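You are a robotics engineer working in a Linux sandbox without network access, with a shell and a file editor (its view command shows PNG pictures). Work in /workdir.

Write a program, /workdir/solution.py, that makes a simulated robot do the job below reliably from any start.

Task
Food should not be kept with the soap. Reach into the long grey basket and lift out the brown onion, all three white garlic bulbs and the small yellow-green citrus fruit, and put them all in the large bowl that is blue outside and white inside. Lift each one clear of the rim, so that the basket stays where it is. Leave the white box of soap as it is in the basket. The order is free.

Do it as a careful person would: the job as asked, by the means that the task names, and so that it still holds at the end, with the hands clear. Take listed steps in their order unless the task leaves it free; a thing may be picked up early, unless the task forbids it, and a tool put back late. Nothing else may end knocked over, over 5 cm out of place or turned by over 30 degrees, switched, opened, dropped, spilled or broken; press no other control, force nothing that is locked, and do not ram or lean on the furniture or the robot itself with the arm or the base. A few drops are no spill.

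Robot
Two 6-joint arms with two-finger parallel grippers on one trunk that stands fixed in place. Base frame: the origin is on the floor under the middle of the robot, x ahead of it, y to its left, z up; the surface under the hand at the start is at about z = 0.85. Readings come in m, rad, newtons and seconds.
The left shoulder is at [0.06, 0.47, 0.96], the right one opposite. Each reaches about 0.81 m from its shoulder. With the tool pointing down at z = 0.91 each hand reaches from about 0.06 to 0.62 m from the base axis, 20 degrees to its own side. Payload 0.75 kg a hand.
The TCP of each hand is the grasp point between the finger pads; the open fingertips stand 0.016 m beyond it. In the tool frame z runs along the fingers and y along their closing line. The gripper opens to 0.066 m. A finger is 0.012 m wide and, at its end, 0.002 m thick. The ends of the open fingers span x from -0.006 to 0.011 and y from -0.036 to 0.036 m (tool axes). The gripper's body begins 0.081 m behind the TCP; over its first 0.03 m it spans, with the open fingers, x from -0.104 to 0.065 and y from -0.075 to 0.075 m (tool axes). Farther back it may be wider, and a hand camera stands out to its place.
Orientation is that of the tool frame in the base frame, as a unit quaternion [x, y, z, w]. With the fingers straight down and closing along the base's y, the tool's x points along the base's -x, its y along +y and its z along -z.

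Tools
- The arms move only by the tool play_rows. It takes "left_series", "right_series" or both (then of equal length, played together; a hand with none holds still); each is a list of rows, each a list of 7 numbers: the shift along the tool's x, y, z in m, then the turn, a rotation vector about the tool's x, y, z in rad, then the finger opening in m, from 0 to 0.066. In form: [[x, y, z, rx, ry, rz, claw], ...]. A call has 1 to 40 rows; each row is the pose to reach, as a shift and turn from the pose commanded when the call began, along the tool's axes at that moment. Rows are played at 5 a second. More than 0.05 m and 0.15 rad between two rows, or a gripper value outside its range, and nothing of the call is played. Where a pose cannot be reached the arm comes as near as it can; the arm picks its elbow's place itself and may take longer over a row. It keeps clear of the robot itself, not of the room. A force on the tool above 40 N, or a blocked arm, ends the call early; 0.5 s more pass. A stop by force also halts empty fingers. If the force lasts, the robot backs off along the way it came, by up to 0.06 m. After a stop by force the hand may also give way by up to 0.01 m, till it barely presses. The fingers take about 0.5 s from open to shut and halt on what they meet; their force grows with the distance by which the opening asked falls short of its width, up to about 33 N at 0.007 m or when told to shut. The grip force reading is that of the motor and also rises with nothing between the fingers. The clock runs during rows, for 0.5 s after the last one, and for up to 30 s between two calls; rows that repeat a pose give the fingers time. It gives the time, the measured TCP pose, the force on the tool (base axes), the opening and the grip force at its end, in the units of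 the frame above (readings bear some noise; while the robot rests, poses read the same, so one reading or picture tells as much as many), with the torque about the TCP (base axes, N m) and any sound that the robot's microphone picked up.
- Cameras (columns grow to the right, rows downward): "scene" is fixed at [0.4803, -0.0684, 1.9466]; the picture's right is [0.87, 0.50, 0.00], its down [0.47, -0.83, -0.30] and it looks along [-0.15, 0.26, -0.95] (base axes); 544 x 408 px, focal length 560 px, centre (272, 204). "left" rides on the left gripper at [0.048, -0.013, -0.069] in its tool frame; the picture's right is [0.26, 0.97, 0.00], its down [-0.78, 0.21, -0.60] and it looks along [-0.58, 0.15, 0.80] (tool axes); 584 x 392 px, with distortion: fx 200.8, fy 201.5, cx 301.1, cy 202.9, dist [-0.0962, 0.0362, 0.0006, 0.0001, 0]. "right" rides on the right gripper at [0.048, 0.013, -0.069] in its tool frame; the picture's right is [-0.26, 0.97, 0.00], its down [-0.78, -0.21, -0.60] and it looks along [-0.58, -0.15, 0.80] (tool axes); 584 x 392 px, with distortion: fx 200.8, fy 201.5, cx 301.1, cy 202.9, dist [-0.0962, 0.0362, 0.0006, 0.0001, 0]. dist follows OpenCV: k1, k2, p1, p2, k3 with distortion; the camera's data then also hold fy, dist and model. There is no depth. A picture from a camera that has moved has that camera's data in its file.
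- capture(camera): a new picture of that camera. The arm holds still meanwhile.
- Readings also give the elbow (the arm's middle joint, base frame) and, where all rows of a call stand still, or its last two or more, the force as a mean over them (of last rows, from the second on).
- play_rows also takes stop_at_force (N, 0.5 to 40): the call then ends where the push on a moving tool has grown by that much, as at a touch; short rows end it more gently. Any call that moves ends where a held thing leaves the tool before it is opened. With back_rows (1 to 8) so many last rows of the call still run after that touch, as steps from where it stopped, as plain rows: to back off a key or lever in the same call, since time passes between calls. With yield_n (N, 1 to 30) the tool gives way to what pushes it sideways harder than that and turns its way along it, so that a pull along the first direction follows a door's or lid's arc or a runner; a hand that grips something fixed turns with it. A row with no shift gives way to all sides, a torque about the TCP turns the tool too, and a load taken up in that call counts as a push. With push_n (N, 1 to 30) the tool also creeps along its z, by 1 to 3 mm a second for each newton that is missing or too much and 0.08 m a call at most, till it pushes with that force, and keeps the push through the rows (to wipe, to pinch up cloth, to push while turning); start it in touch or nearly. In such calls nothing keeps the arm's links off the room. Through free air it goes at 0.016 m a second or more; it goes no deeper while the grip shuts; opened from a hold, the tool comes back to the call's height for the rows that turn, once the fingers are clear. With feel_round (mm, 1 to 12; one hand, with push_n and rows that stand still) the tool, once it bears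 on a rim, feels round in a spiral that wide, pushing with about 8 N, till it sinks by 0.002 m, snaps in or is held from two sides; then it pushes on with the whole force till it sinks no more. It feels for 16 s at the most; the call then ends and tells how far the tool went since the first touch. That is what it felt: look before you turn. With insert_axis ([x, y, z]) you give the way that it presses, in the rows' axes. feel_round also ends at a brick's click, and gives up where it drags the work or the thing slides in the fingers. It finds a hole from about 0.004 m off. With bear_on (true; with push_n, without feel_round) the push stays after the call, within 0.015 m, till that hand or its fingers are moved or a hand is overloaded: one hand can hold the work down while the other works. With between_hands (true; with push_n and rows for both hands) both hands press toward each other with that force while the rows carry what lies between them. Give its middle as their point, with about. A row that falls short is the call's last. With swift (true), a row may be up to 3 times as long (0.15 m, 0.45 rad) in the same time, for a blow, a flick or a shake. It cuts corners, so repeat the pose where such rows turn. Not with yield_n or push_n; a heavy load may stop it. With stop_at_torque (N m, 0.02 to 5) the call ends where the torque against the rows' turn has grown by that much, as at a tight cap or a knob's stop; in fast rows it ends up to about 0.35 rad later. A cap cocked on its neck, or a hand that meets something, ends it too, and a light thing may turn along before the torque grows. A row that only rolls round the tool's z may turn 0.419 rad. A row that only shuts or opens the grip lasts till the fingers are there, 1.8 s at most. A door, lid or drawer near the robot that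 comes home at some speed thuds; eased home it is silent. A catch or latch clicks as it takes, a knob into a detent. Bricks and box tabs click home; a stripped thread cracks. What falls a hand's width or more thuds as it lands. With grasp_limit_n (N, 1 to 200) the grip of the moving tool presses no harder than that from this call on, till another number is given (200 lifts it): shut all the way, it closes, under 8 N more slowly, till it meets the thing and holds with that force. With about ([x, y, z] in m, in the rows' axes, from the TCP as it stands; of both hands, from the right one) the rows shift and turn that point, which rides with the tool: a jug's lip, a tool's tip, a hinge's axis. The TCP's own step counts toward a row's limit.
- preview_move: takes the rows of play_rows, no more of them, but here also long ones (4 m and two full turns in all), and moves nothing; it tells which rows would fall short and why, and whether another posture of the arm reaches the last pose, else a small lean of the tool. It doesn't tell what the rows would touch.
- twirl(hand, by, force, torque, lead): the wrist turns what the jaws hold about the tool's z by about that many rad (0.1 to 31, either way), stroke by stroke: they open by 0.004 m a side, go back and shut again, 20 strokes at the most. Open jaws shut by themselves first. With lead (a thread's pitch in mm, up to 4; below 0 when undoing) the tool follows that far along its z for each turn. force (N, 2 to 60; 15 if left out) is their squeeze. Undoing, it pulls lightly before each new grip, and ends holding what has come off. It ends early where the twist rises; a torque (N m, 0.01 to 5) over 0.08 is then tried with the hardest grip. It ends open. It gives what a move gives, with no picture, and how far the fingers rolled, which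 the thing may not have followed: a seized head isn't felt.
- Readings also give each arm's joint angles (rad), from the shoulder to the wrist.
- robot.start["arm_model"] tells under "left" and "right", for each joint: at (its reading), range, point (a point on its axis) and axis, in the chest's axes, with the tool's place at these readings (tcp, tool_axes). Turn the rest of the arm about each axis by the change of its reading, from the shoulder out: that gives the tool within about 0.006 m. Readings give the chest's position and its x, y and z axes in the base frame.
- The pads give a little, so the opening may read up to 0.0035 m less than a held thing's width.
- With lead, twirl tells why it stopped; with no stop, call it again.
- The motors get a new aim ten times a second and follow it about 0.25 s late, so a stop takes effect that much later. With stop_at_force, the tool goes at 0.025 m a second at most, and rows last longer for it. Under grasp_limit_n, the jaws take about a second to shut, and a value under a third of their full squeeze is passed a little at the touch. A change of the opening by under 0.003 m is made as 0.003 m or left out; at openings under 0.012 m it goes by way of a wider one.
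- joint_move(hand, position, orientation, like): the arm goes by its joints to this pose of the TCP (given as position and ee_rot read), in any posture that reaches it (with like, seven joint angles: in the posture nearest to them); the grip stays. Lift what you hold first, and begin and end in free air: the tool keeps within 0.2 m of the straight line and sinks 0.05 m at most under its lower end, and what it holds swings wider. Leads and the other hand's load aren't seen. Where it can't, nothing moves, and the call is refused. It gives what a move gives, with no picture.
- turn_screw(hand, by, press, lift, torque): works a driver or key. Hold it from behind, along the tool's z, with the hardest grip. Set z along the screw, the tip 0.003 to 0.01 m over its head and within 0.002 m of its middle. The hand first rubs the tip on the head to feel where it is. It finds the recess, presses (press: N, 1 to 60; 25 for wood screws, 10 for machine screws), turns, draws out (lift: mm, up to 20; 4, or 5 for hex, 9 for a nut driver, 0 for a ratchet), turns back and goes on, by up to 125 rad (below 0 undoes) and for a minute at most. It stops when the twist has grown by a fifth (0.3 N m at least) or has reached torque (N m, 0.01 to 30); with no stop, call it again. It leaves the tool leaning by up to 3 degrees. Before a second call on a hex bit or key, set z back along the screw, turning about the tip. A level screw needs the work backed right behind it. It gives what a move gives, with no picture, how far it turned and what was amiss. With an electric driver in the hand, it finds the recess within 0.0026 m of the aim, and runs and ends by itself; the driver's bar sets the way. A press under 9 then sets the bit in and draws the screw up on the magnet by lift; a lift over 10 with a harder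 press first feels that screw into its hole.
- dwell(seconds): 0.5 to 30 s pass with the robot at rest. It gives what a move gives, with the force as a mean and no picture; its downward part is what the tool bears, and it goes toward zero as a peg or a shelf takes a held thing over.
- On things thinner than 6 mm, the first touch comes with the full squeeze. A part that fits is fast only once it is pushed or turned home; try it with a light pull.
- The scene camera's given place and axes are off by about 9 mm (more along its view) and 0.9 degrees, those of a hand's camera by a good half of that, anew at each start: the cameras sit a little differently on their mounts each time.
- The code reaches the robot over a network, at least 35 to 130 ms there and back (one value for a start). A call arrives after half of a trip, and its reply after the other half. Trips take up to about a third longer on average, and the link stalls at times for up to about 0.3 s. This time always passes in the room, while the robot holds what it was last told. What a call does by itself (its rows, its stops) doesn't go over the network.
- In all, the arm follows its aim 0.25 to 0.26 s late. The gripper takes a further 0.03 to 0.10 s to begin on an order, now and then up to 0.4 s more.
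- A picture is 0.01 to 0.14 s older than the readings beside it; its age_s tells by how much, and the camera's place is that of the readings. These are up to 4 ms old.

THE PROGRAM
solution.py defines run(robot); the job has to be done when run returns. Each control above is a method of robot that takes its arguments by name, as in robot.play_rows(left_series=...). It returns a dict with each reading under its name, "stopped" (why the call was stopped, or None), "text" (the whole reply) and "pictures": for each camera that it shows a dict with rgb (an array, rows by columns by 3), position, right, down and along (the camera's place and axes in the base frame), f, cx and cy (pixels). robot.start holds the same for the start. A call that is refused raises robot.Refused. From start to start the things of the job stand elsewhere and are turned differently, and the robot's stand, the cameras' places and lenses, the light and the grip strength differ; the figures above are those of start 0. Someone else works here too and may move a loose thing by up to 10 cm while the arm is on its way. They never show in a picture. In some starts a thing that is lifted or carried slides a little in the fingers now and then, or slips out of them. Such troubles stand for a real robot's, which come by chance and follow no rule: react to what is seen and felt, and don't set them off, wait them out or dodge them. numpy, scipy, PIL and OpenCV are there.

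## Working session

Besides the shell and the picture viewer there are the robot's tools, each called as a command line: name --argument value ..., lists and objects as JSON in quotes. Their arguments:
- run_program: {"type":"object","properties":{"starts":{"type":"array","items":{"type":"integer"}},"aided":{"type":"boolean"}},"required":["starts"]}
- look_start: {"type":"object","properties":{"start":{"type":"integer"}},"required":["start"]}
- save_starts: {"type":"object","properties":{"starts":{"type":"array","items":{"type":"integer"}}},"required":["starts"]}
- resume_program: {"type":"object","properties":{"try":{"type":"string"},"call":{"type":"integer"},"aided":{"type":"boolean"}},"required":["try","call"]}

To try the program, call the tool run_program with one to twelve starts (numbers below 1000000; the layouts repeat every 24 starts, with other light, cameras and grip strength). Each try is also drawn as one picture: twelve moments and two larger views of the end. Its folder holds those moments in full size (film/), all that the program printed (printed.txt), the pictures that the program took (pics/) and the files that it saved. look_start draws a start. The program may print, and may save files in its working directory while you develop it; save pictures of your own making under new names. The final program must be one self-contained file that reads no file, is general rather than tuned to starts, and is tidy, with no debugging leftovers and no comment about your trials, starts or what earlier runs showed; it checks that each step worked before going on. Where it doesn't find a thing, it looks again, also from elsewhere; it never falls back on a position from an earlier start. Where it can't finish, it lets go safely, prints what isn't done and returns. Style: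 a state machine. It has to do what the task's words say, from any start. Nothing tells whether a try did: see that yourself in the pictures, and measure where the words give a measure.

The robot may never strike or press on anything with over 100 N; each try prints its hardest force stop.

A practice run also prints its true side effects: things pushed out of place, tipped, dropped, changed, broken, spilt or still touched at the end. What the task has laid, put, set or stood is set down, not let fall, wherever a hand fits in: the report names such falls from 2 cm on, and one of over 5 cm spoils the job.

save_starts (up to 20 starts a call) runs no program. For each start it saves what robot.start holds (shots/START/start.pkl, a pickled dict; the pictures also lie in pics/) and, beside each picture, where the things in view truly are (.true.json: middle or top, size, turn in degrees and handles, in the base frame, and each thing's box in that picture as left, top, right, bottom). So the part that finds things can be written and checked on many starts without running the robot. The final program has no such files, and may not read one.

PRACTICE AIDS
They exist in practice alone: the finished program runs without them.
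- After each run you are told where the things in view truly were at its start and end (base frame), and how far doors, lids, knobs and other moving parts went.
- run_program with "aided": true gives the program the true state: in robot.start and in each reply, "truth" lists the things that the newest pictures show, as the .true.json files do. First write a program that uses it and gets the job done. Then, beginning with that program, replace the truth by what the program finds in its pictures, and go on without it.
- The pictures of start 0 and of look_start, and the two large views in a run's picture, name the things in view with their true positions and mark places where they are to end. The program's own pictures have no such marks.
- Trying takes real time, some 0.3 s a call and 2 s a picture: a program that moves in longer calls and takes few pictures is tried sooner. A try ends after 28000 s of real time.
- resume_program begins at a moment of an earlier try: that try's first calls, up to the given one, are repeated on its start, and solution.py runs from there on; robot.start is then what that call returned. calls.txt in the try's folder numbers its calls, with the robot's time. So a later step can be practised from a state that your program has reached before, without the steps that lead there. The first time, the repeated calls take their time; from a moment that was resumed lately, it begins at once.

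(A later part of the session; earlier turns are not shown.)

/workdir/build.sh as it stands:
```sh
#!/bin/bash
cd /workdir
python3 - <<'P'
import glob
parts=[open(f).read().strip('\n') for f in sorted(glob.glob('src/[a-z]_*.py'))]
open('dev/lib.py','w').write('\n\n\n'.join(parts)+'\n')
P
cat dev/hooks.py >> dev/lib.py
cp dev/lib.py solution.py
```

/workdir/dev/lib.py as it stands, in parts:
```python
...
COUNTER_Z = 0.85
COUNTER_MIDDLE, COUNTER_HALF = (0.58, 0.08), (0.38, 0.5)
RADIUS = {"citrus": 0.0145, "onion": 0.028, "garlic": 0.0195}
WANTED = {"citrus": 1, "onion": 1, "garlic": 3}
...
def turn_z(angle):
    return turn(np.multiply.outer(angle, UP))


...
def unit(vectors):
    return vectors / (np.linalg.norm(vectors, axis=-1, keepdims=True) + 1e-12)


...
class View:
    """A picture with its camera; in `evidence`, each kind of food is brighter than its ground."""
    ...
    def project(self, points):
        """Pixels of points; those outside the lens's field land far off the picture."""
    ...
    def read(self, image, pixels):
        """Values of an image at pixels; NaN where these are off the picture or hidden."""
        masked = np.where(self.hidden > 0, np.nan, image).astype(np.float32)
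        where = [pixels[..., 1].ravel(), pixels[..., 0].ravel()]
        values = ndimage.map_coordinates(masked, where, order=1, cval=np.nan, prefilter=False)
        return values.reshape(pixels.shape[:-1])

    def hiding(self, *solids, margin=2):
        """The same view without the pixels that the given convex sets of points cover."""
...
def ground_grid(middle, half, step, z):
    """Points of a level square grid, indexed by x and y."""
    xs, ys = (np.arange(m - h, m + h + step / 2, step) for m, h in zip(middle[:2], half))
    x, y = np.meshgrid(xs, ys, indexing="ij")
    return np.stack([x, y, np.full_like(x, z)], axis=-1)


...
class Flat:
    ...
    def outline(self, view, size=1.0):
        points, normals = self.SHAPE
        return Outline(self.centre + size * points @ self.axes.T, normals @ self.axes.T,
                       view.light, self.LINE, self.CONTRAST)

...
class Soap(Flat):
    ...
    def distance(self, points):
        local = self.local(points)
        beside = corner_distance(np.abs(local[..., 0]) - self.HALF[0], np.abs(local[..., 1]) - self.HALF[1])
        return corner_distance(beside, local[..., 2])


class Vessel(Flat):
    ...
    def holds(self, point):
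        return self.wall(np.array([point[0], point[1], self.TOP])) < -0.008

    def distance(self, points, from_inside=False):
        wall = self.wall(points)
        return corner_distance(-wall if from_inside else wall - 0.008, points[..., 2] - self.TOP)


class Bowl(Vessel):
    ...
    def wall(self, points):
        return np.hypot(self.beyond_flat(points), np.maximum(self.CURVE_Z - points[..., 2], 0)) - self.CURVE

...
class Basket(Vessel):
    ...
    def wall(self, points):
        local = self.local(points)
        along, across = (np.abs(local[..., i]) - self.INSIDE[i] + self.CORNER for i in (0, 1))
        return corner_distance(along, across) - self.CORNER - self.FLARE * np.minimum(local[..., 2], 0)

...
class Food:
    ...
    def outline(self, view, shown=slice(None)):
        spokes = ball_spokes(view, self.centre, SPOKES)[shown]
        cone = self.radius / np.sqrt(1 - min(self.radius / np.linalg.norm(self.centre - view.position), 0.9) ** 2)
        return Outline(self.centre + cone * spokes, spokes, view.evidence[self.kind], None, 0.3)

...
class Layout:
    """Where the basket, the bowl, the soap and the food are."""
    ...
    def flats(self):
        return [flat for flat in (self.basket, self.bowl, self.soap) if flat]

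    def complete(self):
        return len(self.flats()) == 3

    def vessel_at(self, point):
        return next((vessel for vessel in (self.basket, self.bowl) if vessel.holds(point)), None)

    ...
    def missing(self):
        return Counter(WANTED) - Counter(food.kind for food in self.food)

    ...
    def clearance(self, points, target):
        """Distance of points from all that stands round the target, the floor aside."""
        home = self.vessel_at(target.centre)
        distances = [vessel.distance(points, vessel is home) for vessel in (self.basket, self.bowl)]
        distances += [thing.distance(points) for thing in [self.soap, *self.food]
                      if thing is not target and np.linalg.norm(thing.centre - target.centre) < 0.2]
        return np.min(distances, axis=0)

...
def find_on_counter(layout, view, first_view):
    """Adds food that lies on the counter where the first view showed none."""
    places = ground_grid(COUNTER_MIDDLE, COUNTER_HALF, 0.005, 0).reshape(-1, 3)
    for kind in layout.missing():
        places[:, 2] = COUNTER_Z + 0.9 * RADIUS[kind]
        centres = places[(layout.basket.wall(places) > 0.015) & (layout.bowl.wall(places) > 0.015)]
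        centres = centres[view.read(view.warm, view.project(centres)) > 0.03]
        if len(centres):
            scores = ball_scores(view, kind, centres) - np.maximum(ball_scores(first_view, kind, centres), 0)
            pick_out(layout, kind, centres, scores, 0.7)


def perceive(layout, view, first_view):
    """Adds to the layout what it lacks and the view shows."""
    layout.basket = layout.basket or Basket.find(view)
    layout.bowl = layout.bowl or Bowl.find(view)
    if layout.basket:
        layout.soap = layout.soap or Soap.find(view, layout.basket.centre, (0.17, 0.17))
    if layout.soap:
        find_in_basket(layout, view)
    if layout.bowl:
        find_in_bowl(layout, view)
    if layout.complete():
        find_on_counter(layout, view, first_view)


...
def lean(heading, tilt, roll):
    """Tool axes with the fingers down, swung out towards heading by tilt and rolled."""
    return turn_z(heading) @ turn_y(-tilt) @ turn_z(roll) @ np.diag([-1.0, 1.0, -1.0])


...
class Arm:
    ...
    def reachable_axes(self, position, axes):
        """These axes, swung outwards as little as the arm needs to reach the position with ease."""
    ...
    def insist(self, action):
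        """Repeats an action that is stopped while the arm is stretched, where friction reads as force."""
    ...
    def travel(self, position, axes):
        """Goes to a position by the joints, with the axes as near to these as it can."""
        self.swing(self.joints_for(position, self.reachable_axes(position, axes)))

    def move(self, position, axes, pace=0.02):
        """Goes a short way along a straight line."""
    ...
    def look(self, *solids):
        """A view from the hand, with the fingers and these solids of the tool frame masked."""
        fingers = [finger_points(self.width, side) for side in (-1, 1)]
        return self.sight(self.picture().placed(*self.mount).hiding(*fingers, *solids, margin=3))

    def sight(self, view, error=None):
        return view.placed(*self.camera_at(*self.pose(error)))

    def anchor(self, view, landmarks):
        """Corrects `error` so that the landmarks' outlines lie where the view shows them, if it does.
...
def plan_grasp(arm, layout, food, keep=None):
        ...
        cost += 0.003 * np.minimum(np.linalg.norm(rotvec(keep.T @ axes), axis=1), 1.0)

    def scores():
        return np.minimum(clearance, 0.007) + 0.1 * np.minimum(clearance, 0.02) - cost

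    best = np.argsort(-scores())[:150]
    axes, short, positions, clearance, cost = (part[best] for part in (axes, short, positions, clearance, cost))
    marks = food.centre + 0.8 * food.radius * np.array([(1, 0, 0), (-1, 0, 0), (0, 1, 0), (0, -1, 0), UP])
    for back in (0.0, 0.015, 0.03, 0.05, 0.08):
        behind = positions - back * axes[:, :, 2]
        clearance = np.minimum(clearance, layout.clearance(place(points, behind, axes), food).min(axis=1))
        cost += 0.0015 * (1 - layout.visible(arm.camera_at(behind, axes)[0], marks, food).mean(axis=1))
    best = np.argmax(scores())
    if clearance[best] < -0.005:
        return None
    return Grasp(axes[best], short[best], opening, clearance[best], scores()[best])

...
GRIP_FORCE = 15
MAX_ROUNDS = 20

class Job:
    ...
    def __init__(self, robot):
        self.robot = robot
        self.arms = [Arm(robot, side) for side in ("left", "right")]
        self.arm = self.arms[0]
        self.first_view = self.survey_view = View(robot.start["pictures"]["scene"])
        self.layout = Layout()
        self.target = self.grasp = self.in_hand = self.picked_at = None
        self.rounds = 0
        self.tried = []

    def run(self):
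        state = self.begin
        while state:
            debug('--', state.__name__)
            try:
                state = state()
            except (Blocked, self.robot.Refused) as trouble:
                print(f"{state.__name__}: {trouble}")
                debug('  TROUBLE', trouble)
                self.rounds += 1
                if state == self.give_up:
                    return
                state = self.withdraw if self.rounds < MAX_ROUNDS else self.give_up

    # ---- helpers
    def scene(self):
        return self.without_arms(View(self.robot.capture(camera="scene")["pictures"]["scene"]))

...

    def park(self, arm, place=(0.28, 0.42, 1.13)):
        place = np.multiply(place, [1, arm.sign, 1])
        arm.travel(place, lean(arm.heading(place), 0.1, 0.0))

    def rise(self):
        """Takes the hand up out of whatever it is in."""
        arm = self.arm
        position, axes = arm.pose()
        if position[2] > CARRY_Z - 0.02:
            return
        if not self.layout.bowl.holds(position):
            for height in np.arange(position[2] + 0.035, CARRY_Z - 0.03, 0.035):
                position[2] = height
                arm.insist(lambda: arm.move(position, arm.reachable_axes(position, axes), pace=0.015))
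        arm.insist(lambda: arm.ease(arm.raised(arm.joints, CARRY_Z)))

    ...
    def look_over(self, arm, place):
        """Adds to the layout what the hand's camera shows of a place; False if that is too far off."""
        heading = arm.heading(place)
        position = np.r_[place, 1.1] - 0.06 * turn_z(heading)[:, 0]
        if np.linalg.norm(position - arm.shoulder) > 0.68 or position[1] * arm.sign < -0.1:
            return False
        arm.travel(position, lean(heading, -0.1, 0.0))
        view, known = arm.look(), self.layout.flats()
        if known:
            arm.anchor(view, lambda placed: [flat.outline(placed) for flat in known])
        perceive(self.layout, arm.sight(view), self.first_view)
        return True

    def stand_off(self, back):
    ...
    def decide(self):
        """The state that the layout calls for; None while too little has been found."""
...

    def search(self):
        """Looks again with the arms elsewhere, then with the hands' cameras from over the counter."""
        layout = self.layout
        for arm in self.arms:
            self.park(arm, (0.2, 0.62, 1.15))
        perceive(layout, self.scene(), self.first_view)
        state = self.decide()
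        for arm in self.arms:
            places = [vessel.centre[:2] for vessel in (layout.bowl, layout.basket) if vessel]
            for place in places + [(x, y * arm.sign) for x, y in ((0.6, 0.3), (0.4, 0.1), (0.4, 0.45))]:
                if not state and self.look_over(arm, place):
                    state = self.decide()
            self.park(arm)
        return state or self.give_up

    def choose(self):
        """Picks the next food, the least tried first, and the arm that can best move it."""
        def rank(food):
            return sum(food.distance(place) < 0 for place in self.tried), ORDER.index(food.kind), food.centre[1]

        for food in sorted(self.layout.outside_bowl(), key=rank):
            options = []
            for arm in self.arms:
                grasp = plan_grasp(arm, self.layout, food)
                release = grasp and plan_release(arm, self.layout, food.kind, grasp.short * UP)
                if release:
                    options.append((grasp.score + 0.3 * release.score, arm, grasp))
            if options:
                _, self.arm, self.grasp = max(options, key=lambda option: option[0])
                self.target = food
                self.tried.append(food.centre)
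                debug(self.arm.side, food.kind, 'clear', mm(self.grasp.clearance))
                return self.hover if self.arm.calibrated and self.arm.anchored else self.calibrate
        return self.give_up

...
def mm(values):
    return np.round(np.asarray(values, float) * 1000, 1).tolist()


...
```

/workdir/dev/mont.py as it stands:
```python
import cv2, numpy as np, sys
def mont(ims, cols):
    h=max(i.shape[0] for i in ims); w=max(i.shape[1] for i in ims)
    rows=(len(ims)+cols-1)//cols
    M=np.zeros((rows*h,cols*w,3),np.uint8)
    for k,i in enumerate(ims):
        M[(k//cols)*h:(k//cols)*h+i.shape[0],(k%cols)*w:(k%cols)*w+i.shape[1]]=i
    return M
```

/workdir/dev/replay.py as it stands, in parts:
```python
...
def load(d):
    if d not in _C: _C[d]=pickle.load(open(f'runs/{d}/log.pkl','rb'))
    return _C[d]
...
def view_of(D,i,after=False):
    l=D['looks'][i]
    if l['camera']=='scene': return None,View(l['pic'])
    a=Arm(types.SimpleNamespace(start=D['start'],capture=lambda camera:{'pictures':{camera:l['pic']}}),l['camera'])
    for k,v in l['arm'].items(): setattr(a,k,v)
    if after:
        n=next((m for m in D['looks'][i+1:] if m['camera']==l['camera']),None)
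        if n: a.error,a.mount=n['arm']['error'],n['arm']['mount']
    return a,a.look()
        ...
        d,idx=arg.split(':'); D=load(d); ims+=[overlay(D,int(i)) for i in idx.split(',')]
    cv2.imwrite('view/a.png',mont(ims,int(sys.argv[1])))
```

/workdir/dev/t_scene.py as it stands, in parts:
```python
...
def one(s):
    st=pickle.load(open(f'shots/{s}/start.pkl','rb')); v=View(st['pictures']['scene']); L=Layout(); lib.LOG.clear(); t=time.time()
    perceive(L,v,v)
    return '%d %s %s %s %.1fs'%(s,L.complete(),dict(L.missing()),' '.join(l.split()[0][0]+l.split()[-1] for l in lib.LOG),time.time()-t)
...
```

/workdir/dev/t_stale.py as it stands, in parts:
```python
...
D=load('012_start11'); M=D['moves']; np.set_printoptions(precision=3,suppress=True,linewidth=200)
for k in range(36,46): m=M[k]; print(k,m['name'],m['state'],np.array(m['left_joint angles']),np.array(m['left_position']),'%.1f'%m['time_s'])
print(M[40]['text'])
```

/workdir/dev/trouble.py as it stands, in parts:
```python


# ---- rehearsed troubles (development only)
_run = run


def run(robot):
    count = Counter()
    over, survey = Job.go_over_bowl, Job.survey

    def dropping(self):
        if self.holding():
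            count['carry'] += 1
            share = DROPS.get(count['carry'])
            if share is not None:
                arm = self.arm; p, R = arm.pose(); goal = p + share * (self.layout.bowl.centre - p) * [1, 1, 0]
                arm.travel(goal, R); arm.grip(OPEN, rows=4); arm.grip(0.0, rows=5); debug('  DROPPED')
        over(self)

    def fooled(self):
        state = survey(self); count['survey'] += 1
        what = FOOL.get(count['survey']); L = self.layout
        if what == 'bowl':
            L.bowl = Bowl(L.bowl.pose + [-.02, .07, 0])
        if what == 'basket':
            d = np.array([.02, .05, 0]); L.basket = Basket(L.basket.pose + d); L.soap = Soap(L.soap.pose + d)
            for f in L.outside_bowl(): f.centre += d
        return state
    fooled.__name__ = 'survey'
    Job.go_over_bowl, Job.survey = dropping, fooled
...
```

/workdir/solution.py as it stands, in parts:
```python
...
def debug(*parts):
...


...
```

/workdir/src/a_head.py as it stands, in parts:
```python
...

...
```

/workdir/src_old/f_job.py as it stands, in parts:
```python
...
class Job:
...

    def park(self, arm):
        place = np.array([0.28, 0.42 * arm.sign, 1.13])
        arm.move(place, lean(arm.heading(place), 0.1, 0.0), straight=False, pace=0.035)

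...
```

View /workdir/runs/017_start3/film.png

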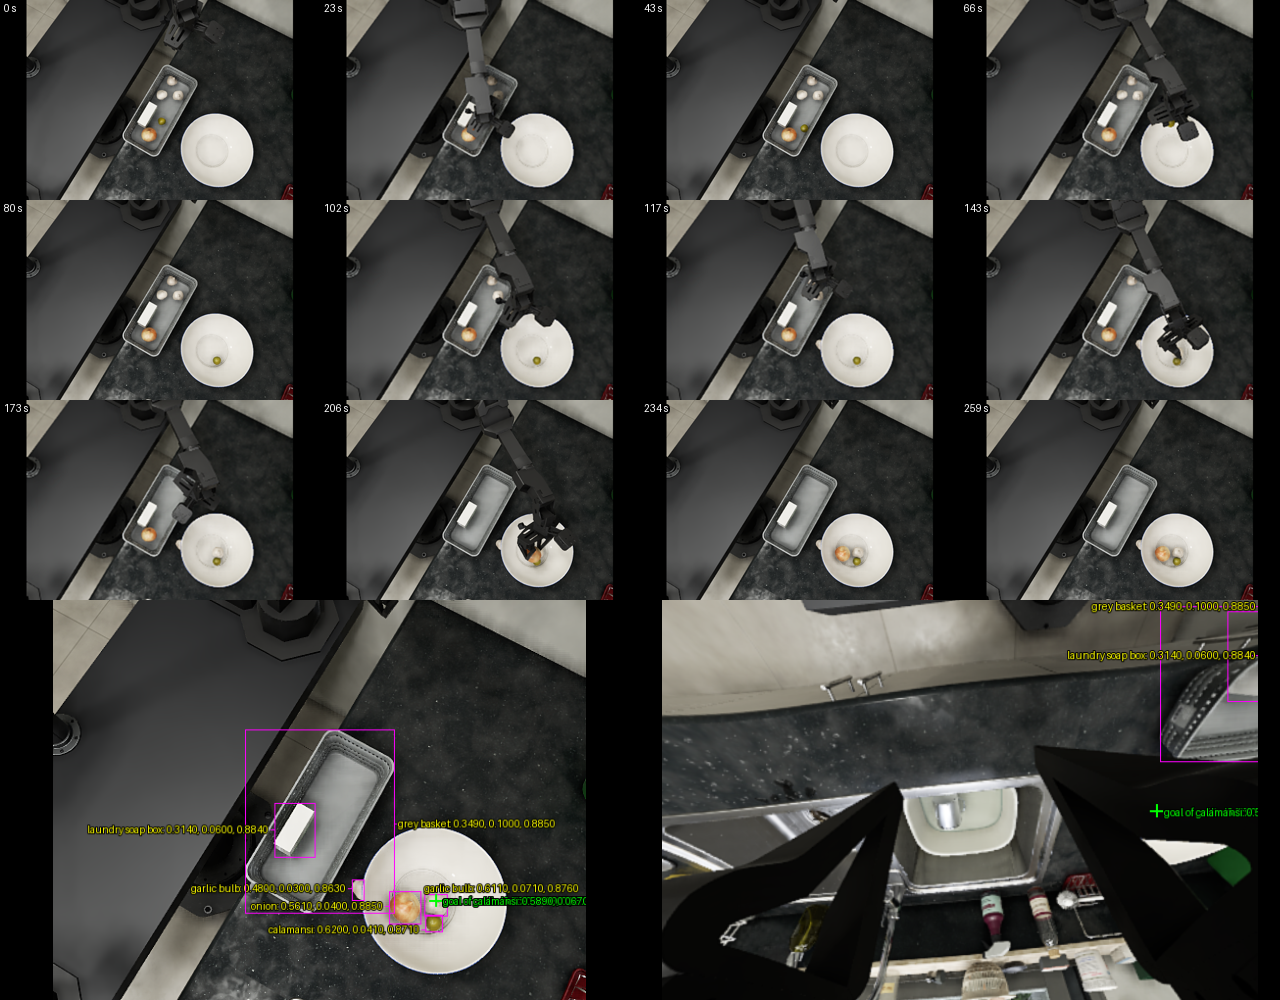

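```bash
cd /workdir && for s in 0 3 8; do echo == $s; grep -E "^--|DROP|TROUBLE|^left|^right|^   " runs/017_start$s/debug.txt | tr '\n' ' ' | sed 's/-- survey/\n/g' | cut -c1-420 | head -16; done
```

```text
== 0
-- begin 
    citrus [357.0, 156.7, 867.0] 0.99    onion [343.6, 90.7, 879.2] 0.86    garlic [314.0, 313.7, 871.6] 1.00    garlic [307.5, 248.2, 871.6] 1.00    garlic [362.0, 274.7, 871.6] 0.98 -- choose left citrus clear 7.0 -- calibrate -- hover -- descend -- close -- lift -- carry   DROPPED -- withdraw 
    citrus [379.5, 144.7, 867.0] 0.95    onion [342.0, 91.2, 879.2] 0.87    garlic [313.7, 314.4, 871.6] 1.00    garlic [307.8, 247.3, 871.5] 1.00    garlic [362.0, 274.7, 871.6] 0.98 -- choose left citrus clear 2.4 -- hover -- descend -- close -- lift -- carry -- set_down -- withdraw 
    onion [343.5, 90.7, 879.2] 0.86    garlic [307.8, 247.3, 871.5] 1.00    garlic [313.7, 314.4, 871.6] 1.00    garlic [362.0, 274.7, 871.6] 0.99    citrus [658.0, 193.4, 875.5] 0.98 -- choose left garlic clear 9.3 -- hover -- descend -- close -- lift -- carry   DROPPED -- withdraw 
    onion [343.5, 90.7, 879.2] 0.86    garlic [314.4, 314.5, 871.5] 1.00    garlic [362.0, 274.7, 871.6] 0.94    citrus [658.0, 193.4, 875.5] 0.99    garlic [515.0, 140.0, 867.6] 0.91 -- choose left garlic clear 11.0 -- hover -- descend -- close -- lift -- carry -- set_down -- withdraw 
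    onion [341.4, 92.5, 879.2] 0.87    garlic [314.0, 315.2, 871.6] 1.00    garlic [363.0, 275.2, 871.6] 0.96    citrus [664.5, 196.2, 875.4] 0.97 -- carry   DROPPED -- withdraw 
    onion [343.5, 90.7, 879.2] 0.87    garlic [314.0, 315.2, 871.6] 1.00    garlic [363.0, 275.2, 871.6] 0.96    citrus [664.5, 196.2, 875.4] 0.97    garlic [460.0, 440.0, 867.6] 1.00 -- choose left garlic clear 9.3 -- hover -- descend -- close -- lift -- carry -- set_down -- withdraw 
    onion [343.1, 94.7, 879.2] 0.88    garlic [314.2, 317.9, 871.5] 1.00    citrus [664.9, 195.5, 875.6] 0.97    garlic [660.0, 232.1, 877.8] 1.00    garlic [460.0, 440.0, 867.6] 1.00 -- choose left garlic clear 7.1 -- hover -- descend -- close -- lift -- carry   DROPPED -- withdraw 
    onion [344.2, 94.9, 879.2] 0.87    citrus [664.9, 195.5, 875.6] 0.97    garlic [659.6, 232.1, 877.8] 1.00    garlic [440.0, 117.5, 867.6] 1.00    garlic [460.0, 440.0, 867.6] 1.00 -- choose left garlic clear 9.2 -- hover -- descend -- close -- lift -- carry -- set_down -- withdraw 
    onion [343.2, 94.7, 879.2] 0.88    citrus [663.6, 196.2, 875.0] 0.99    garlic [627.4, 199.5, 877.5] 1.00    garlic [659.9, 233.1, 877.9] 1.00    garlic [460.0, 440.0, 867.6] 1.00 -- choose left garlic clear 42.1 -- hover -- descend -- close -- lift -- carry -- set_down -- withdraw 
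    onion [342.7, 94.8, 879.2] 0.88    citrus [663.6, 196.1, 875.0] 0.99    garlic [626.6, 198.9, 877.5] 1.00    garlic [658.9, 233.0, 877.8] 1.00    garlic [615.2, 239.7, 877.5] 1.00 -- choose left onion clear 6.6 -- hover -- descend -- close -- lift -- carry -- set_down -- withdraw 
    citrus [666.2, 195.5, 876.1] 0.94    onion [590.9, 205.3, 886.8] 0.87    garlic [618.2, 243.7, 877.5] 1.00    garlic [660.1, 232.6, 877.9] 1.00    garlic [637.1, 197.9, 877.5] 0.92 -- finish 
== 3
-- begin 
    citrus [355.6, 57.6, 867.0] 1.00    onion [340.3, -8.3, 879.2] 0.88    garlic [312.3, 216.2, 871.5] 1.00    garlic [305.9, 148.8, 871.6] 0.99    garlic [360.5, 176.1, 871.6] 0.96 -- choose left citrus clear 7.1 -- calibrate -- hover -- descend -- close -- lift -- carry   DROPPED -- withdraw 
    citrus [378.0, 39.6, 867.0] 0.94    onion [340.3, -8.3, 879.2] 0.87    garlic [312.1, 215.3, 871.6] 1.00    garlic [305.8, 148.8, 871.6] 1.00    garlic [360.4, 176.1, 871.6] 0.96 -- choose left citrus clear 3.1 -- hover -- descend -- close -- lift -- carry -- set_down -- withdraw 
    onion [340.3, -8.3, 879.2] 0.87    garlic [312.1, 215.3, 871.6] 1.00    garlic [305.8, 148.8, 871.6] 0.99    garlic [360.4, 176.1, 871.6] 0.96    citrus [602.5, 29.4, 873.2] 0.96 -- choose left garlic clear 9.0 -- hover -- descend -- close -- lift -- carry   DROPPED -- withdraw 
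    onion [338.8, -7.8, 879.2] 0.88    garlic [312.0, 215.6, 871.5] 1.00    garlic [360.6, 176.3, 871.6] 0.92    citrus [602.5, 29.3, 873.2] 0.97 -- choose left garlic clear 13.4 -- hover -- descend -- close -- lift -- carry -- set_down -- withdraw 
    onion [339.3, -8.6, 879.2] 0.88    garlic [311.9, 215.6, 871.5] 1.00    citrus [602.4, 27.3, 873.6] 0.98    garlic [591.8, 53.7, 877.5] 0.95 -- choose left garlic clear 7.0 -- hover -- descend -- close -- lift -- carry   DROPPED -- withdraw 
    onion [340.0, -8.9, 879.2] 0.88    citrus [602.5, 27.3, 873.6] 0.98    garlic [591.3, 52.5, 877.5] 0.94 -- choose left onion clear 7.7 -- hover -- descend -- close -- lift -- carry -- set_down -- withdraw 
    citrus [602.4, 27.3, 873.6] 0.97    onion [542.5, 23.5, 889.2] 1.00    garlic [594.4, 61.3, 877.5] 0.94 -- search   TROUBLE stopped (left hand): the force on the tool passed its limit at 44 N (the readings are from after the stop); the commanded pose is now the measured one -- withdraw 
    citrus [602.4, 27.3, 873.6] 0.97    onion [542.7, 23.6, 889.2] 1.00    garlic [594.4, 61.3, 877.5] 0.93 -- search   TROUBLE stopped (left hand): the force on the tool passed its limit at 40 N (the readings are from after the stop); the commanded pose is now the measured one -- withdraw 
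    citrus [602.4, 27.3, 873.6] 0.97    onion [542.5, 23.5, 889.2] 1.00    garlic [594.4, 61.3, 877.5] 0.94 -- search   TROUBLE stopped (left hand): the force on the tool passed its limit at 40 N (the readings are from after the stop); the commanded pose is now the measured one -- withdraw 
    citrus [602.4, 27.3, 873.6] 0.97    onion [542.7, 23.6, 889.2] 1.00    garlic [594.4, 61.3, 877.5] 0.93 -- search   TROUBLE stopped (left hand): the force on the tool passed its limit at 40 N (the readings are from after the stop); the commanded pose is now the measured one -- withdraw 
    citrus [602.4, 27.3, 873.6] 0.97    onion [542.3, 23.6, 889.3] 1.00    garlic [594.4, 61.3, 877.5] 0.93 -- search   TROUBLE stopped (left hand): the force on the tool passed its limit at 42 N (the readings are from after the stop); the commanded pose is now the measured one -- withdraw 
    citrus [602.4, 27.3, 873.6] 0.98    onion [542.5, 23.5, 889.2] 1.00    garlic [594.4, 61.3, 877.5] 0.94 -- search   TROUBLE stopped (left hand): the force on the tool passed its limit at 40 N (the readings are from after the stop); the commanded pose is now the measured one -- withdraw 
    citrus [602.4, 27.4, 873.6] 0.98    onion [542.5, 23.6, 889.2] 1.00    garlic [594.4, 61.4, 877.5] 0.93 -- search   TROUBLE stopped (left hand): the force on the tool passed its limit at 40 N (the readings are from after the stop); the commanded pose is now the measured one -- give_up 
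== 8
-- begin 
    citrus [358.3, 4.8, 867.0] 0.98    onion [352.1, -58.3, 879.2] 0.90    garlic [311.7, 161.4, 871.6] 1.00    garlic [307.0, 93.8, 871.6] 1.00    garlic [363.4, 123.4, 871.6] 0.94 -- choose left citrus clear 8.6 -- calibrate -- hover -- descend -- close -- lift -- carry   DROPPED -- withdraw 
    citrus [379.6, -6.7, 867.0] 0.76    onion [352.1, -58.3, 879.2] 0.90    garlic [311.6, 161.5, 871.6] 1.00    garlic [307.0, 93.8, 871.6] 1.00    garlic [363.4, 123.5, 871.6] 0.94 -- choose left citrus clear 2.8 -- hover -- descend -- close -- lift -- carry -- set_down -- withdraw 
    onion [352.0, -58.2, 879.2] 0.90    garlic [311.6, 161.5, 871.6] 1.00    garlic [306.9, 93.9, 871.6] 1.00    garlic [363.4, 123.5, 871.6] 0.94    citrus [656.1, 122.8, 875.7] 0.97 -- choose left garlic clear 8.4 -- hover -- descend -- close -- lift -- carry   DROPPED -- withdraw 
    onion [351.3, -61.3, 879.2] 0.90    garlic [311.6, 161.5, 871.6] 1.00    garlic [364.3, 123.8, 871.5] 0.89    citrus [656.1, 122.8, 875.7] 0.97 -- choose left garlic clear 10.1 -- hover -- descend -- close -- lift -- carry -- set_down -- withdraw 
    onion [352.5, -59.2, 879.2] 0.90    garlic [311.3, 161.5, 871.6] 1.00    citrus [657.8, 123.2, 876.3] 0.95    garlic [627.8, 119.2, 877.5] 0.97 -- choose left garlic clear 7.7 -- hover -- descend -- close -- lift -- carry   DROPPED -- withdraw 
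    onion [352.5, -59.2, 879.2] 0.90    citrus [658.1, 123.5, 876.4] 0.95    garlic [626.8, 120.2, 877.5] 0.98 -- choose left onion clear 9.0 -- hover -- descend -- close -- lift -- carry -- set_down -- withdraw 
    citrus [656.8, 120.2, 876.4] 0.95    onion [652.3, 158.2, 889.0] 0.93    garlic [621.1, 113.6, 877.5] 0.97 -- search   TROUBLE stopped (left hand): the force on the tool passed its limit at 45 N (the readings are from after the stop); the commanded pose is now the measured one -- withdraw 
    citrus [655.9, 120.1, 876.0] 0.96    onion [652.0, 157.8, 888.8] 0.93    garlic [621.2, 113.5, 877.5] 0.97 -- search   TROUBLE stopped (left hand): the force on the tool passed its limit at 40 N (the readings are from after the stop); the commanded pose is now the measured one -- withdraw 
    citrus [655.9, 120.1, 876.0] 0.96    onion [652.0, 157.8, 888.8] 0.93    garlic [621.2, 113.5, 877.5] 0.96 -- search   TROUBLE stopped (left hand): the force on the tool passed its limit at 40 N (the readings are from after the stop); the commanded pose is now the measured one -- withdraw 
    citrus [655.9, 120.1, 876.0] 0.96    onion [652.1, 158.3, 889.0] 0.93    garlic [621.2, 113.5, 877.5] 0.96 -- search   TROUBLE stopped (left hand): the force on the tool passed its limit at 40 N (the readings are from after the stop); the commanded pose is now the measured one -- withdraw 
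    citrus [655.9, 120.1, 876.0] 0.96    onion [652.1, 158.3, 889.0] 0.93    garlic [621.6, 113.7, 877.5] 0.96 -- search   TROUBLE stopped (left hand): the force on the tool passed its limit at 40 N (the readings are from after the stop); the commanded pose is now the measured one -- withdraw 
    citrus [656.8, 120.1, 876.4] 0.95    onion [652.4, 157.9, 889.0] 0.93    garlic [621.4, 113.8, 877.5] 0.97 -- search   TROUBLE stopped (left hand): the force on the tool passed its limit at 40 N (the readings are from after the stop); the commanded pose is now the measured one -- withdraw 
    citrus [656.8, 120.2, 876.4] 0.95    onion [652.0, 158.4, 889.0] 0.93    garlic [621.5, 113.8, 877.5] 0.97 -- search   TROUBLE stopped (left hand): the force on the tool passed its limit at 40 N (the readings are from after the stop); the commanded pose is now the measured one -- give_up 
```

```bash
cd /workdir && cat > dev/t_surround.py <<'E'
import sys; sys.path.insert(0,'dev')
from replay import *
ims=[]
for d in ('017_start3','017_start8'):
    D=load(d)
    for m in D['moves']:
        if m['stopped']: print(d,m['state'],np.round(m['left_position'],3),np.round(m['left_ft_force']),np.round(m['left_elbow'],2)); break
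    l=D['looks'][-1]; im=np.ascontiguousarray(np.asarray(l['pic']['rgb'])[...,::-1]); v=View(l['pic'])
    for x in np.arange(.1,1.01,.1):
        for y in np.arange(-.5,.81,.1):
            p=v.project(np.array([x,y,.85])); 
            if 0<p[0]<544 and 0<p[1]<408: cv2.circle(im,tuple(np.round(p).astype(int)),2,(0,0,255),-1); cv2.putText(im,'%d,%d'%(round(x*10),round(y*10)),tuple(np.round(p).astype(int)),0,.3,(0,255,255),1)
    ims.append(im)
    for t in l['truth'] if isinstance(l['truth'],list) else l['truth'].get('things',[]): print(t.get('name'),t.get('centre'))
cv2.imwrite('view/a.png',mont(ims,2))
E
python3 dev/t_surround.py; ls shots | wc -l; ls view
```

```text
017_start3 search [0.263 0.573 1.151] [ 1. -2.  2.] [-0.01  0.43  1.25]
onion [0.561, 0.04, 0.885]
serving bowl None
garlic bulb [0.48, 0.03, 0.863]
garlic bulb [0.611, 0.071, 0.876]
calamansi [0.62, 0.041, 0.871]
grey basket [0.349, 0.1, 0.885]
laundry soap box [0.314, 0.06, 0.884]
017_start8 search [0.249 0.578 1.15 ] [ 3. -3.  6.] [-0.02  0.42  1.25]
onion [0.645, 0.171, 0.885]
serving bowl None
garlic bulb [0.506, 0.06, 0.865]
garlic bulb [0.544, 0.069, 0.866]
garlic bulb [0.62, 0.123, 0.875]
calamansi [0.653, 0.13, 0.872]
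grey basket [0.33, 0.051, 0.885]
40
a.png
l.png
m0.png
m12.png
```

View /workdir/view/a.png

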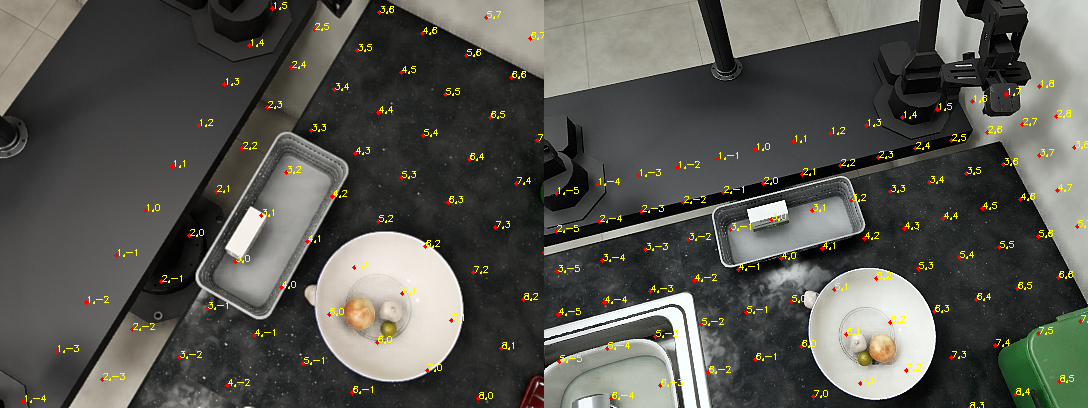

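```bash
cd /workdir && cat > dev/t_room.py <<'E'
import sys,pickle,json; sys.path.insert(0,'dev')
from replay import *
ims=[]
for s in map(int,sys.argv[2].split(',')):
    st=pickle.load(open(f'shots/{s}/start.pkl','rb')); v=View(st['pictures']['scene'])
    G=ground_grid((.6,.1),(.5,.8),.004,.85); P=v.project(G).astype(np.float32)
    im=cv2.remap(np.asarray(st['pictures']['scene']['rgb'])[...,::-1].copy(),P[...,0],P[...,1],cv2.INTER_LINEAR)[::-1,::-1].copy()
    im=(255*(im/255)**.7).astype(np.uint8)
    for y in(.6,0,-.3): c=int((.9-y)/.004); cv2.line(im,(c,0),(c,250),(0,0,255),1)
    cv2.putText(im,str(s),(4,16),0,.55,(0,255,255),1); ims.append(im)
cv2.imwrite('view/a.png',mont(ims,int(sys.argv[1])))
E
python3 dev/t_room.py 4 $(seq -s, 0 23)
```

```text
(no output)
```

View /workdir/view/a.png

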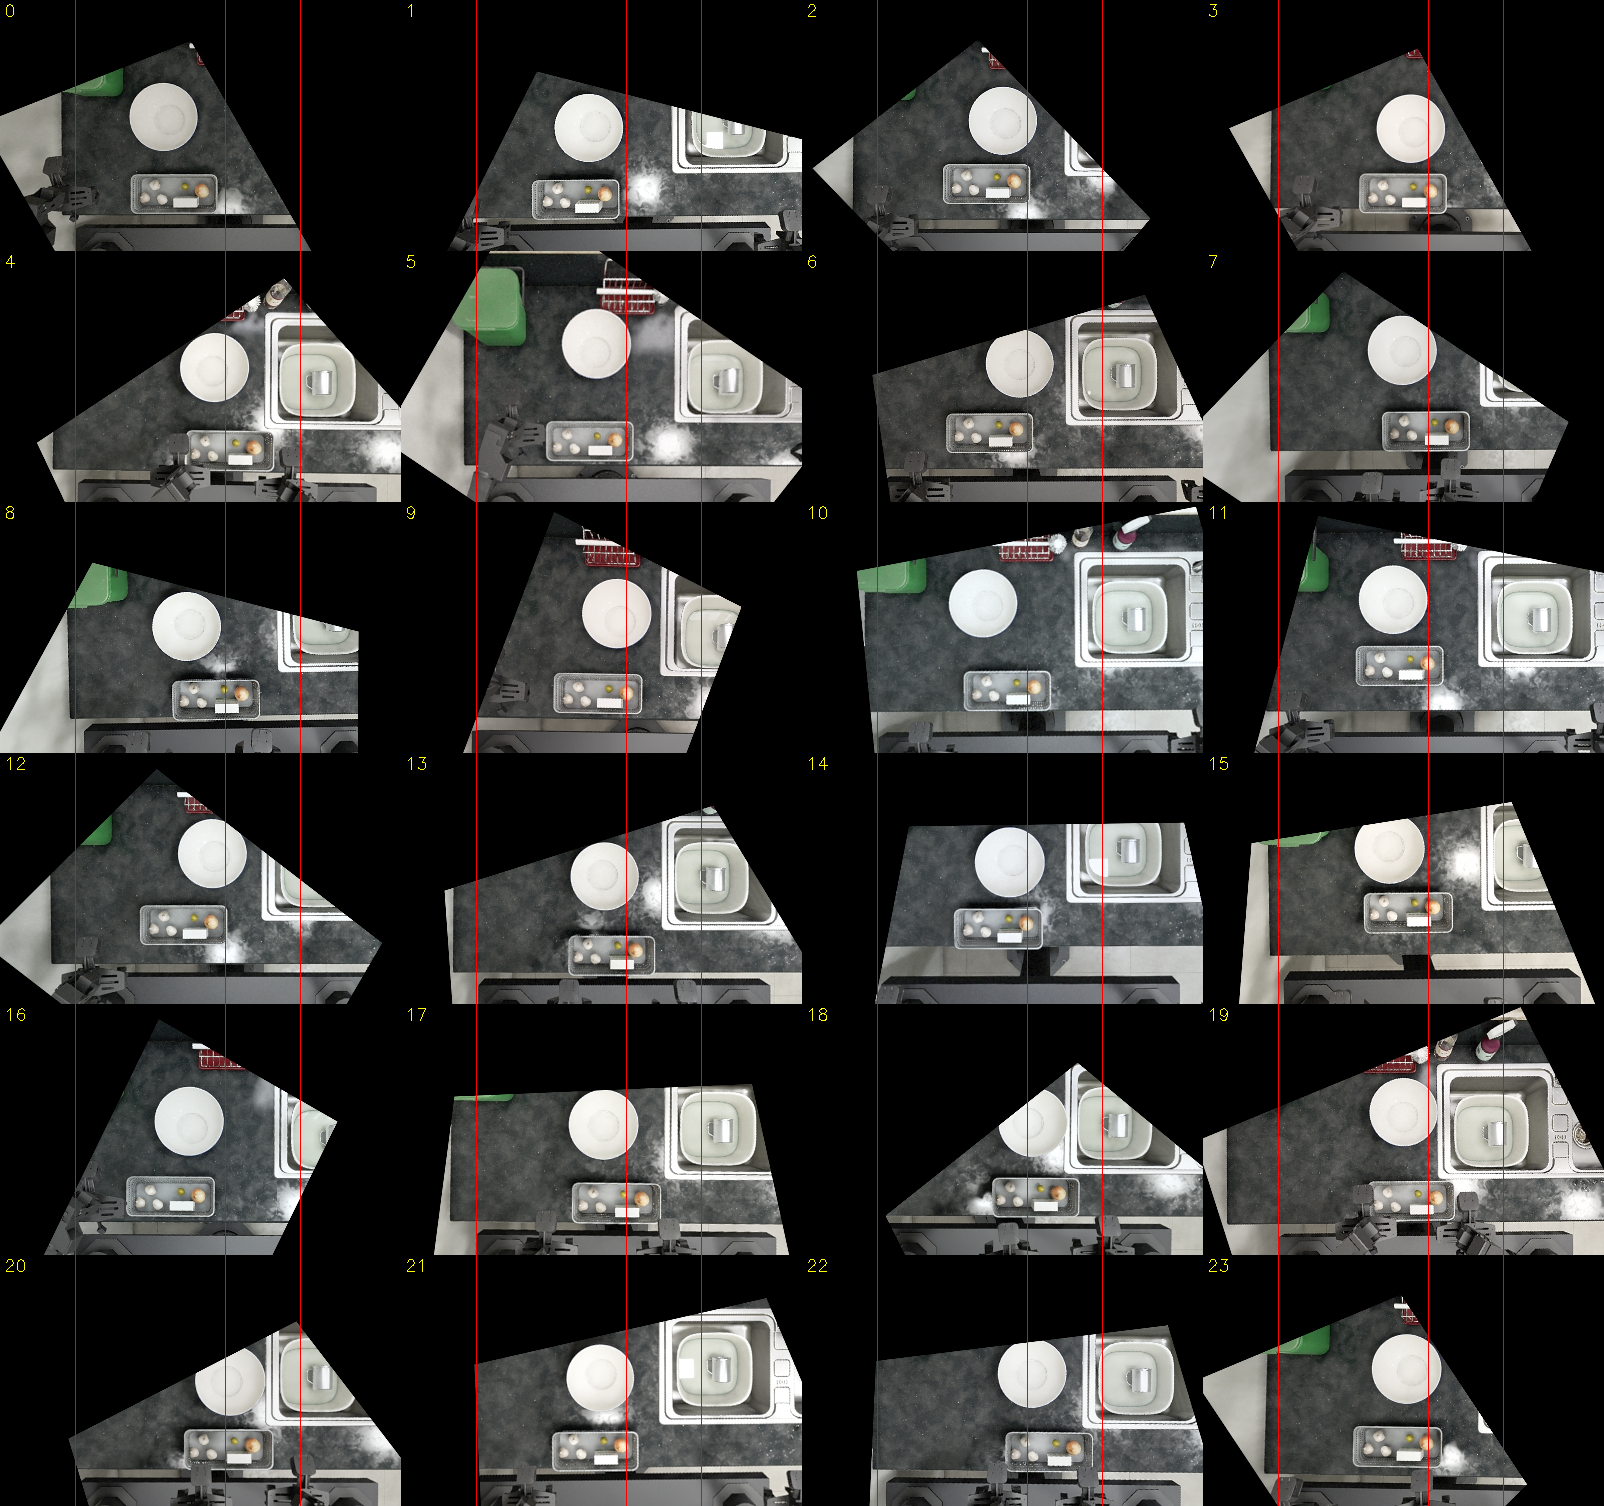

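View /workdir/start0/pics/000_left.png

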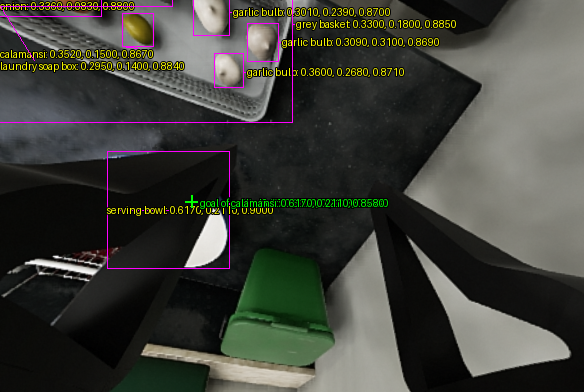

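```bash
cd /workdir && cp -r src src_v2 && python3 - <<'E'
import re
def sub(f,a,b):
    s=open(f).read(); assert s.count(a)==1,(f,a,s.count(a)); open(f,'w').write(s.replace(a,b))
sub('src/c_things.py','''        return self.wall(np.array([point[0], point[1], self.TOP])) < -0.008
''','''        return self.wall(np.array([point[0], point[1], min(point[2], self.TOP)])) < 0

    def solid(self):
        points = np.array([ground_grid(self.centre, (0.18, 0.18), 0.004, z)
                           for z in np.linspace(COUNTER_Z, self.TOP, 5)])
        return points[self.wall(points) < 0.008]
''')
sub('src/c_things.py','''    places = ground_grid(COUNTER_MIDDLE, COUNTER_HALF, 0.005, 0).reshape(-1, 3)
    for kind in layout.missing():
        places[:, 2] = COUNTER_Z + 0.9 * RADIUS[kind]
        centres = places[(layout.basket.wall(places) > 0.015) & (layout.bowl.wall(places) > 0.015)]
''','''    places = ground_grid(COUNTER_MIDDLE, COUNTER_HALF, 0.004, 0).reshape(-1, 3)
    view, first_view = (v.hiding(layout.basket.solid(), layout.bowl.solid(), margin=1) for v in (view, first_view))
    for kind in layout.missing():
        places[:, 2] = COUNTER_Z + 0.9 * RADIUS[kind]
        centres = places[np.minimum(layout.basket.wall(places), layout.bowl.wall(places)) > RADIUS[kind]]
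''')
sub('src/c_things.py','''    if layout.complete():
        find_on_counter''','''    if layout.complete() and layout.missing():
        find_on_counter''')
sub('src/c_things.py','''        distances += [thing.distance(points) for thing in [self.soap, *self.food]''','''        distances += [HALF_WIDTH - np.abs(points[..., 1])]
        distances += [thing.distance(points) for thing in [self.soap, *self.food]''')
sub('src/a_head.py','''RADIUS =''','''HALF_WIDTH = 0.55
RADIUS =''')
sub('src/e_plan.py','for back in (0.0, 0.015, 0.03, 0.05, 0.08):','for back in (0.0, 0.015, 0.03, 0.05, 0.075, 0.1):')
sub('src/f_job.py','''    def park(self, arm, place=(0.28, 0.42, 1.13)):
        place = np.multiply(place, [1, arm.sign, 1])
''','''    def park(self, arm):
        place = np.array([0.28, 0.42 * arm.sign, 1.13])
''')
sub('src/f_job.py','''        if not self.layout.bowl.holds(position):
            for height''','''        if not self.layout.bowl.holds(position):
            if position[2] < Basket.TOP and not self.layout.basket.holds(position):
                position -= 0.08 * axes[:, 2]
                arm.insist(lambda: arm.move(position, arm.reachable_axes(position, axes), pace=0.015))
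            for height''')
sub('src/f_job.py','''        """Adds to the layout what the hand's camera shows of a place; False if that is too far off."""
        heading = arm.heading(place)
        position = np.r_[place, 1.1] - 0.06 * turn_z(heading)[:, 0]
        if np.linalg.norm(position - arm.shoulder) > 0.68 or position[1] * arm.sign < -0.1:
            return False
        arm.travel(position, lean(heading, -0.1, 0.0))
        view, known = arm.look(), self.layout.flats()
        if known:
            arm.anchor(view, lambda placed: [flat.outline(placed) for flat in known])
        perceive(self.layout, arm.sight(view), self.first_view)
        return True
''','''        """Adds to the layout what the hand's camera and the scene camera show with the hand near a place."""
        heading = arm.heading(place)
        position = np.r_[place[:2], 1.08] - 0.1 * turn_z(heading)[:, 0]
        if not 0.2 < np.linalg.norm(position - arm.shoulder) < 0.68 or position[1] * arm.sign < -0.15:
            return
        arm.travel(position, lean(heading, 0.25, 0.0))
        perceive(self.layout, self.scene(), self.first_view)
        view, known = arm.look(), self.layout.flats()
        if known:
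            arm.anchor(view, lambda placed: [flat.outline(placed) for flat in known])
        perceive(self.layout, arm.sight(view), self.first_view)
''')
s=open('src/f_job.py').read()
a=s.index('    def search(self):'); b=s.index('    def choose(self):')
s=s[:a]+'''    def search(self):
        """Looks again from over the bowl, its foot, the basket and the counter, with either hand."""
        bowl, basket = self.layout.bowl, self.layout.basket
        for arm in self.arms:
            places = [bowl.centre, bowl.centre - bowl.RIM * unit(bowl.centre - arm.shoulder)] if bowl else []
            places += [basket.centre] if basket else []
            for place in places + [(0.42, 0.0), (0.6, 0.25 * arm.sign)]:
                self.look_over(arm, place)
                state = self.decide()
                if state:
                    self.park(arm)
                    return state
            self.park(arm)
        return self.give_up

'''+s[b:]
s=s.replace('''                self.rounds += 1
                if state == self.give_up:
                    return
                state = self.withdraw if self.rounds < MAX_ROUNDS else self.give_up
''','''                self.troubles += 1
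                if state == self.give_up:
                    return
                state = self.withdraw if self.troubles < MAX_TROUBLES else self.give_up
''').replace('self.rounds = 0','self.rounds = self.troubles = 0').replace('MAX_ROUNDS = 20','MAX_ROUNDS, MAX_TROUBLES = 20, 6')
open('src/f_job.py','w').write(s)
E
./build.sh && cat > dev/t_counter.py <<'E'
import sys; sys.path.insert(0,'dev')
from replay import *
import lib,time
for d in sys.argv[1:]:
    D=load(d); first=View(D['start']['pictures']['scene'])
    for i,l in enumerate(D['looks']):
        if l['state']!='survey': continue
        L=Layout(); t=time.time(); perceive(L,View(l['pic']),first)
        print(d,i,'%.1fs'%(time.time()-t),[(f.kind[0],mm(f.centre[:2])) for f in L.food if not L.vessel_at(f.centre)],dict(L.missing()))
E
python3 dev/t_counter.py 017_start0 017_start3 017_start8 | uniq -f3
```

```text
017_start0 0 1.7s [] {}
017_start0 22 1.7s [('g', [516.0, 140.0])] {}
017_start0 29 1.6s [('g', [240.0, 578.0])] {}
017_start0 31 1.7s [('g', [460.0, 438.0])] {}
017_start0 45 1.9s [('g', [440.0, 118.0]), ('g', [460.0, 438.0])] {}
017_start0 53 1.9s [('g', [460.0, 438.0])] {}
017_start0 61 1.7s [] {}
017_start3 22 1.6s [('g', [452.0, 16.0])] {}
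017_start3 36 1.6s [('g', [452.0, 16.0])] {'garlic': 1}
017_start8 0 1.3s [] {}
017_start8 22 1.6s [] {'garlic': 1}
017_start8 36 1.5s [('g', [508.0, 44.0])] {'garlic': 1}
```

```bash
cd /workdir && cat > dev/rehearse.sh <<'E'
#!/bin/bash
cd /workdir; ./build.sh; cat dev/trouble.py >> solution.py; echo "DROPS=$1" >> solution.py; echo "FOOL=$2" >> solution.py
E
cat > dev/flow.sh <<'E'
#!/bin/bash
for d in /workdir/runs/$1*; do echo == $(basename $d); grep -E "^--|DROP|TROUBLE|^left|^right|insist" $d/debug.txt | cut -c1-60 | tr '\n' ' ' | sed 's/-- hover -- descend -- close -- lift/PICK/g; s/-- carry -- set_down -- withdraw/PUT/g; s/-- survey/\n/g; s/-- //g; s/choose //g; s/clear //g' | tr '\n' '|'; echo; done
E
chmod +x dev/*.sh; dev/rehearse.sh "{2:0.5, 4:0.35}" "{}"
```

```text
(no output)
```

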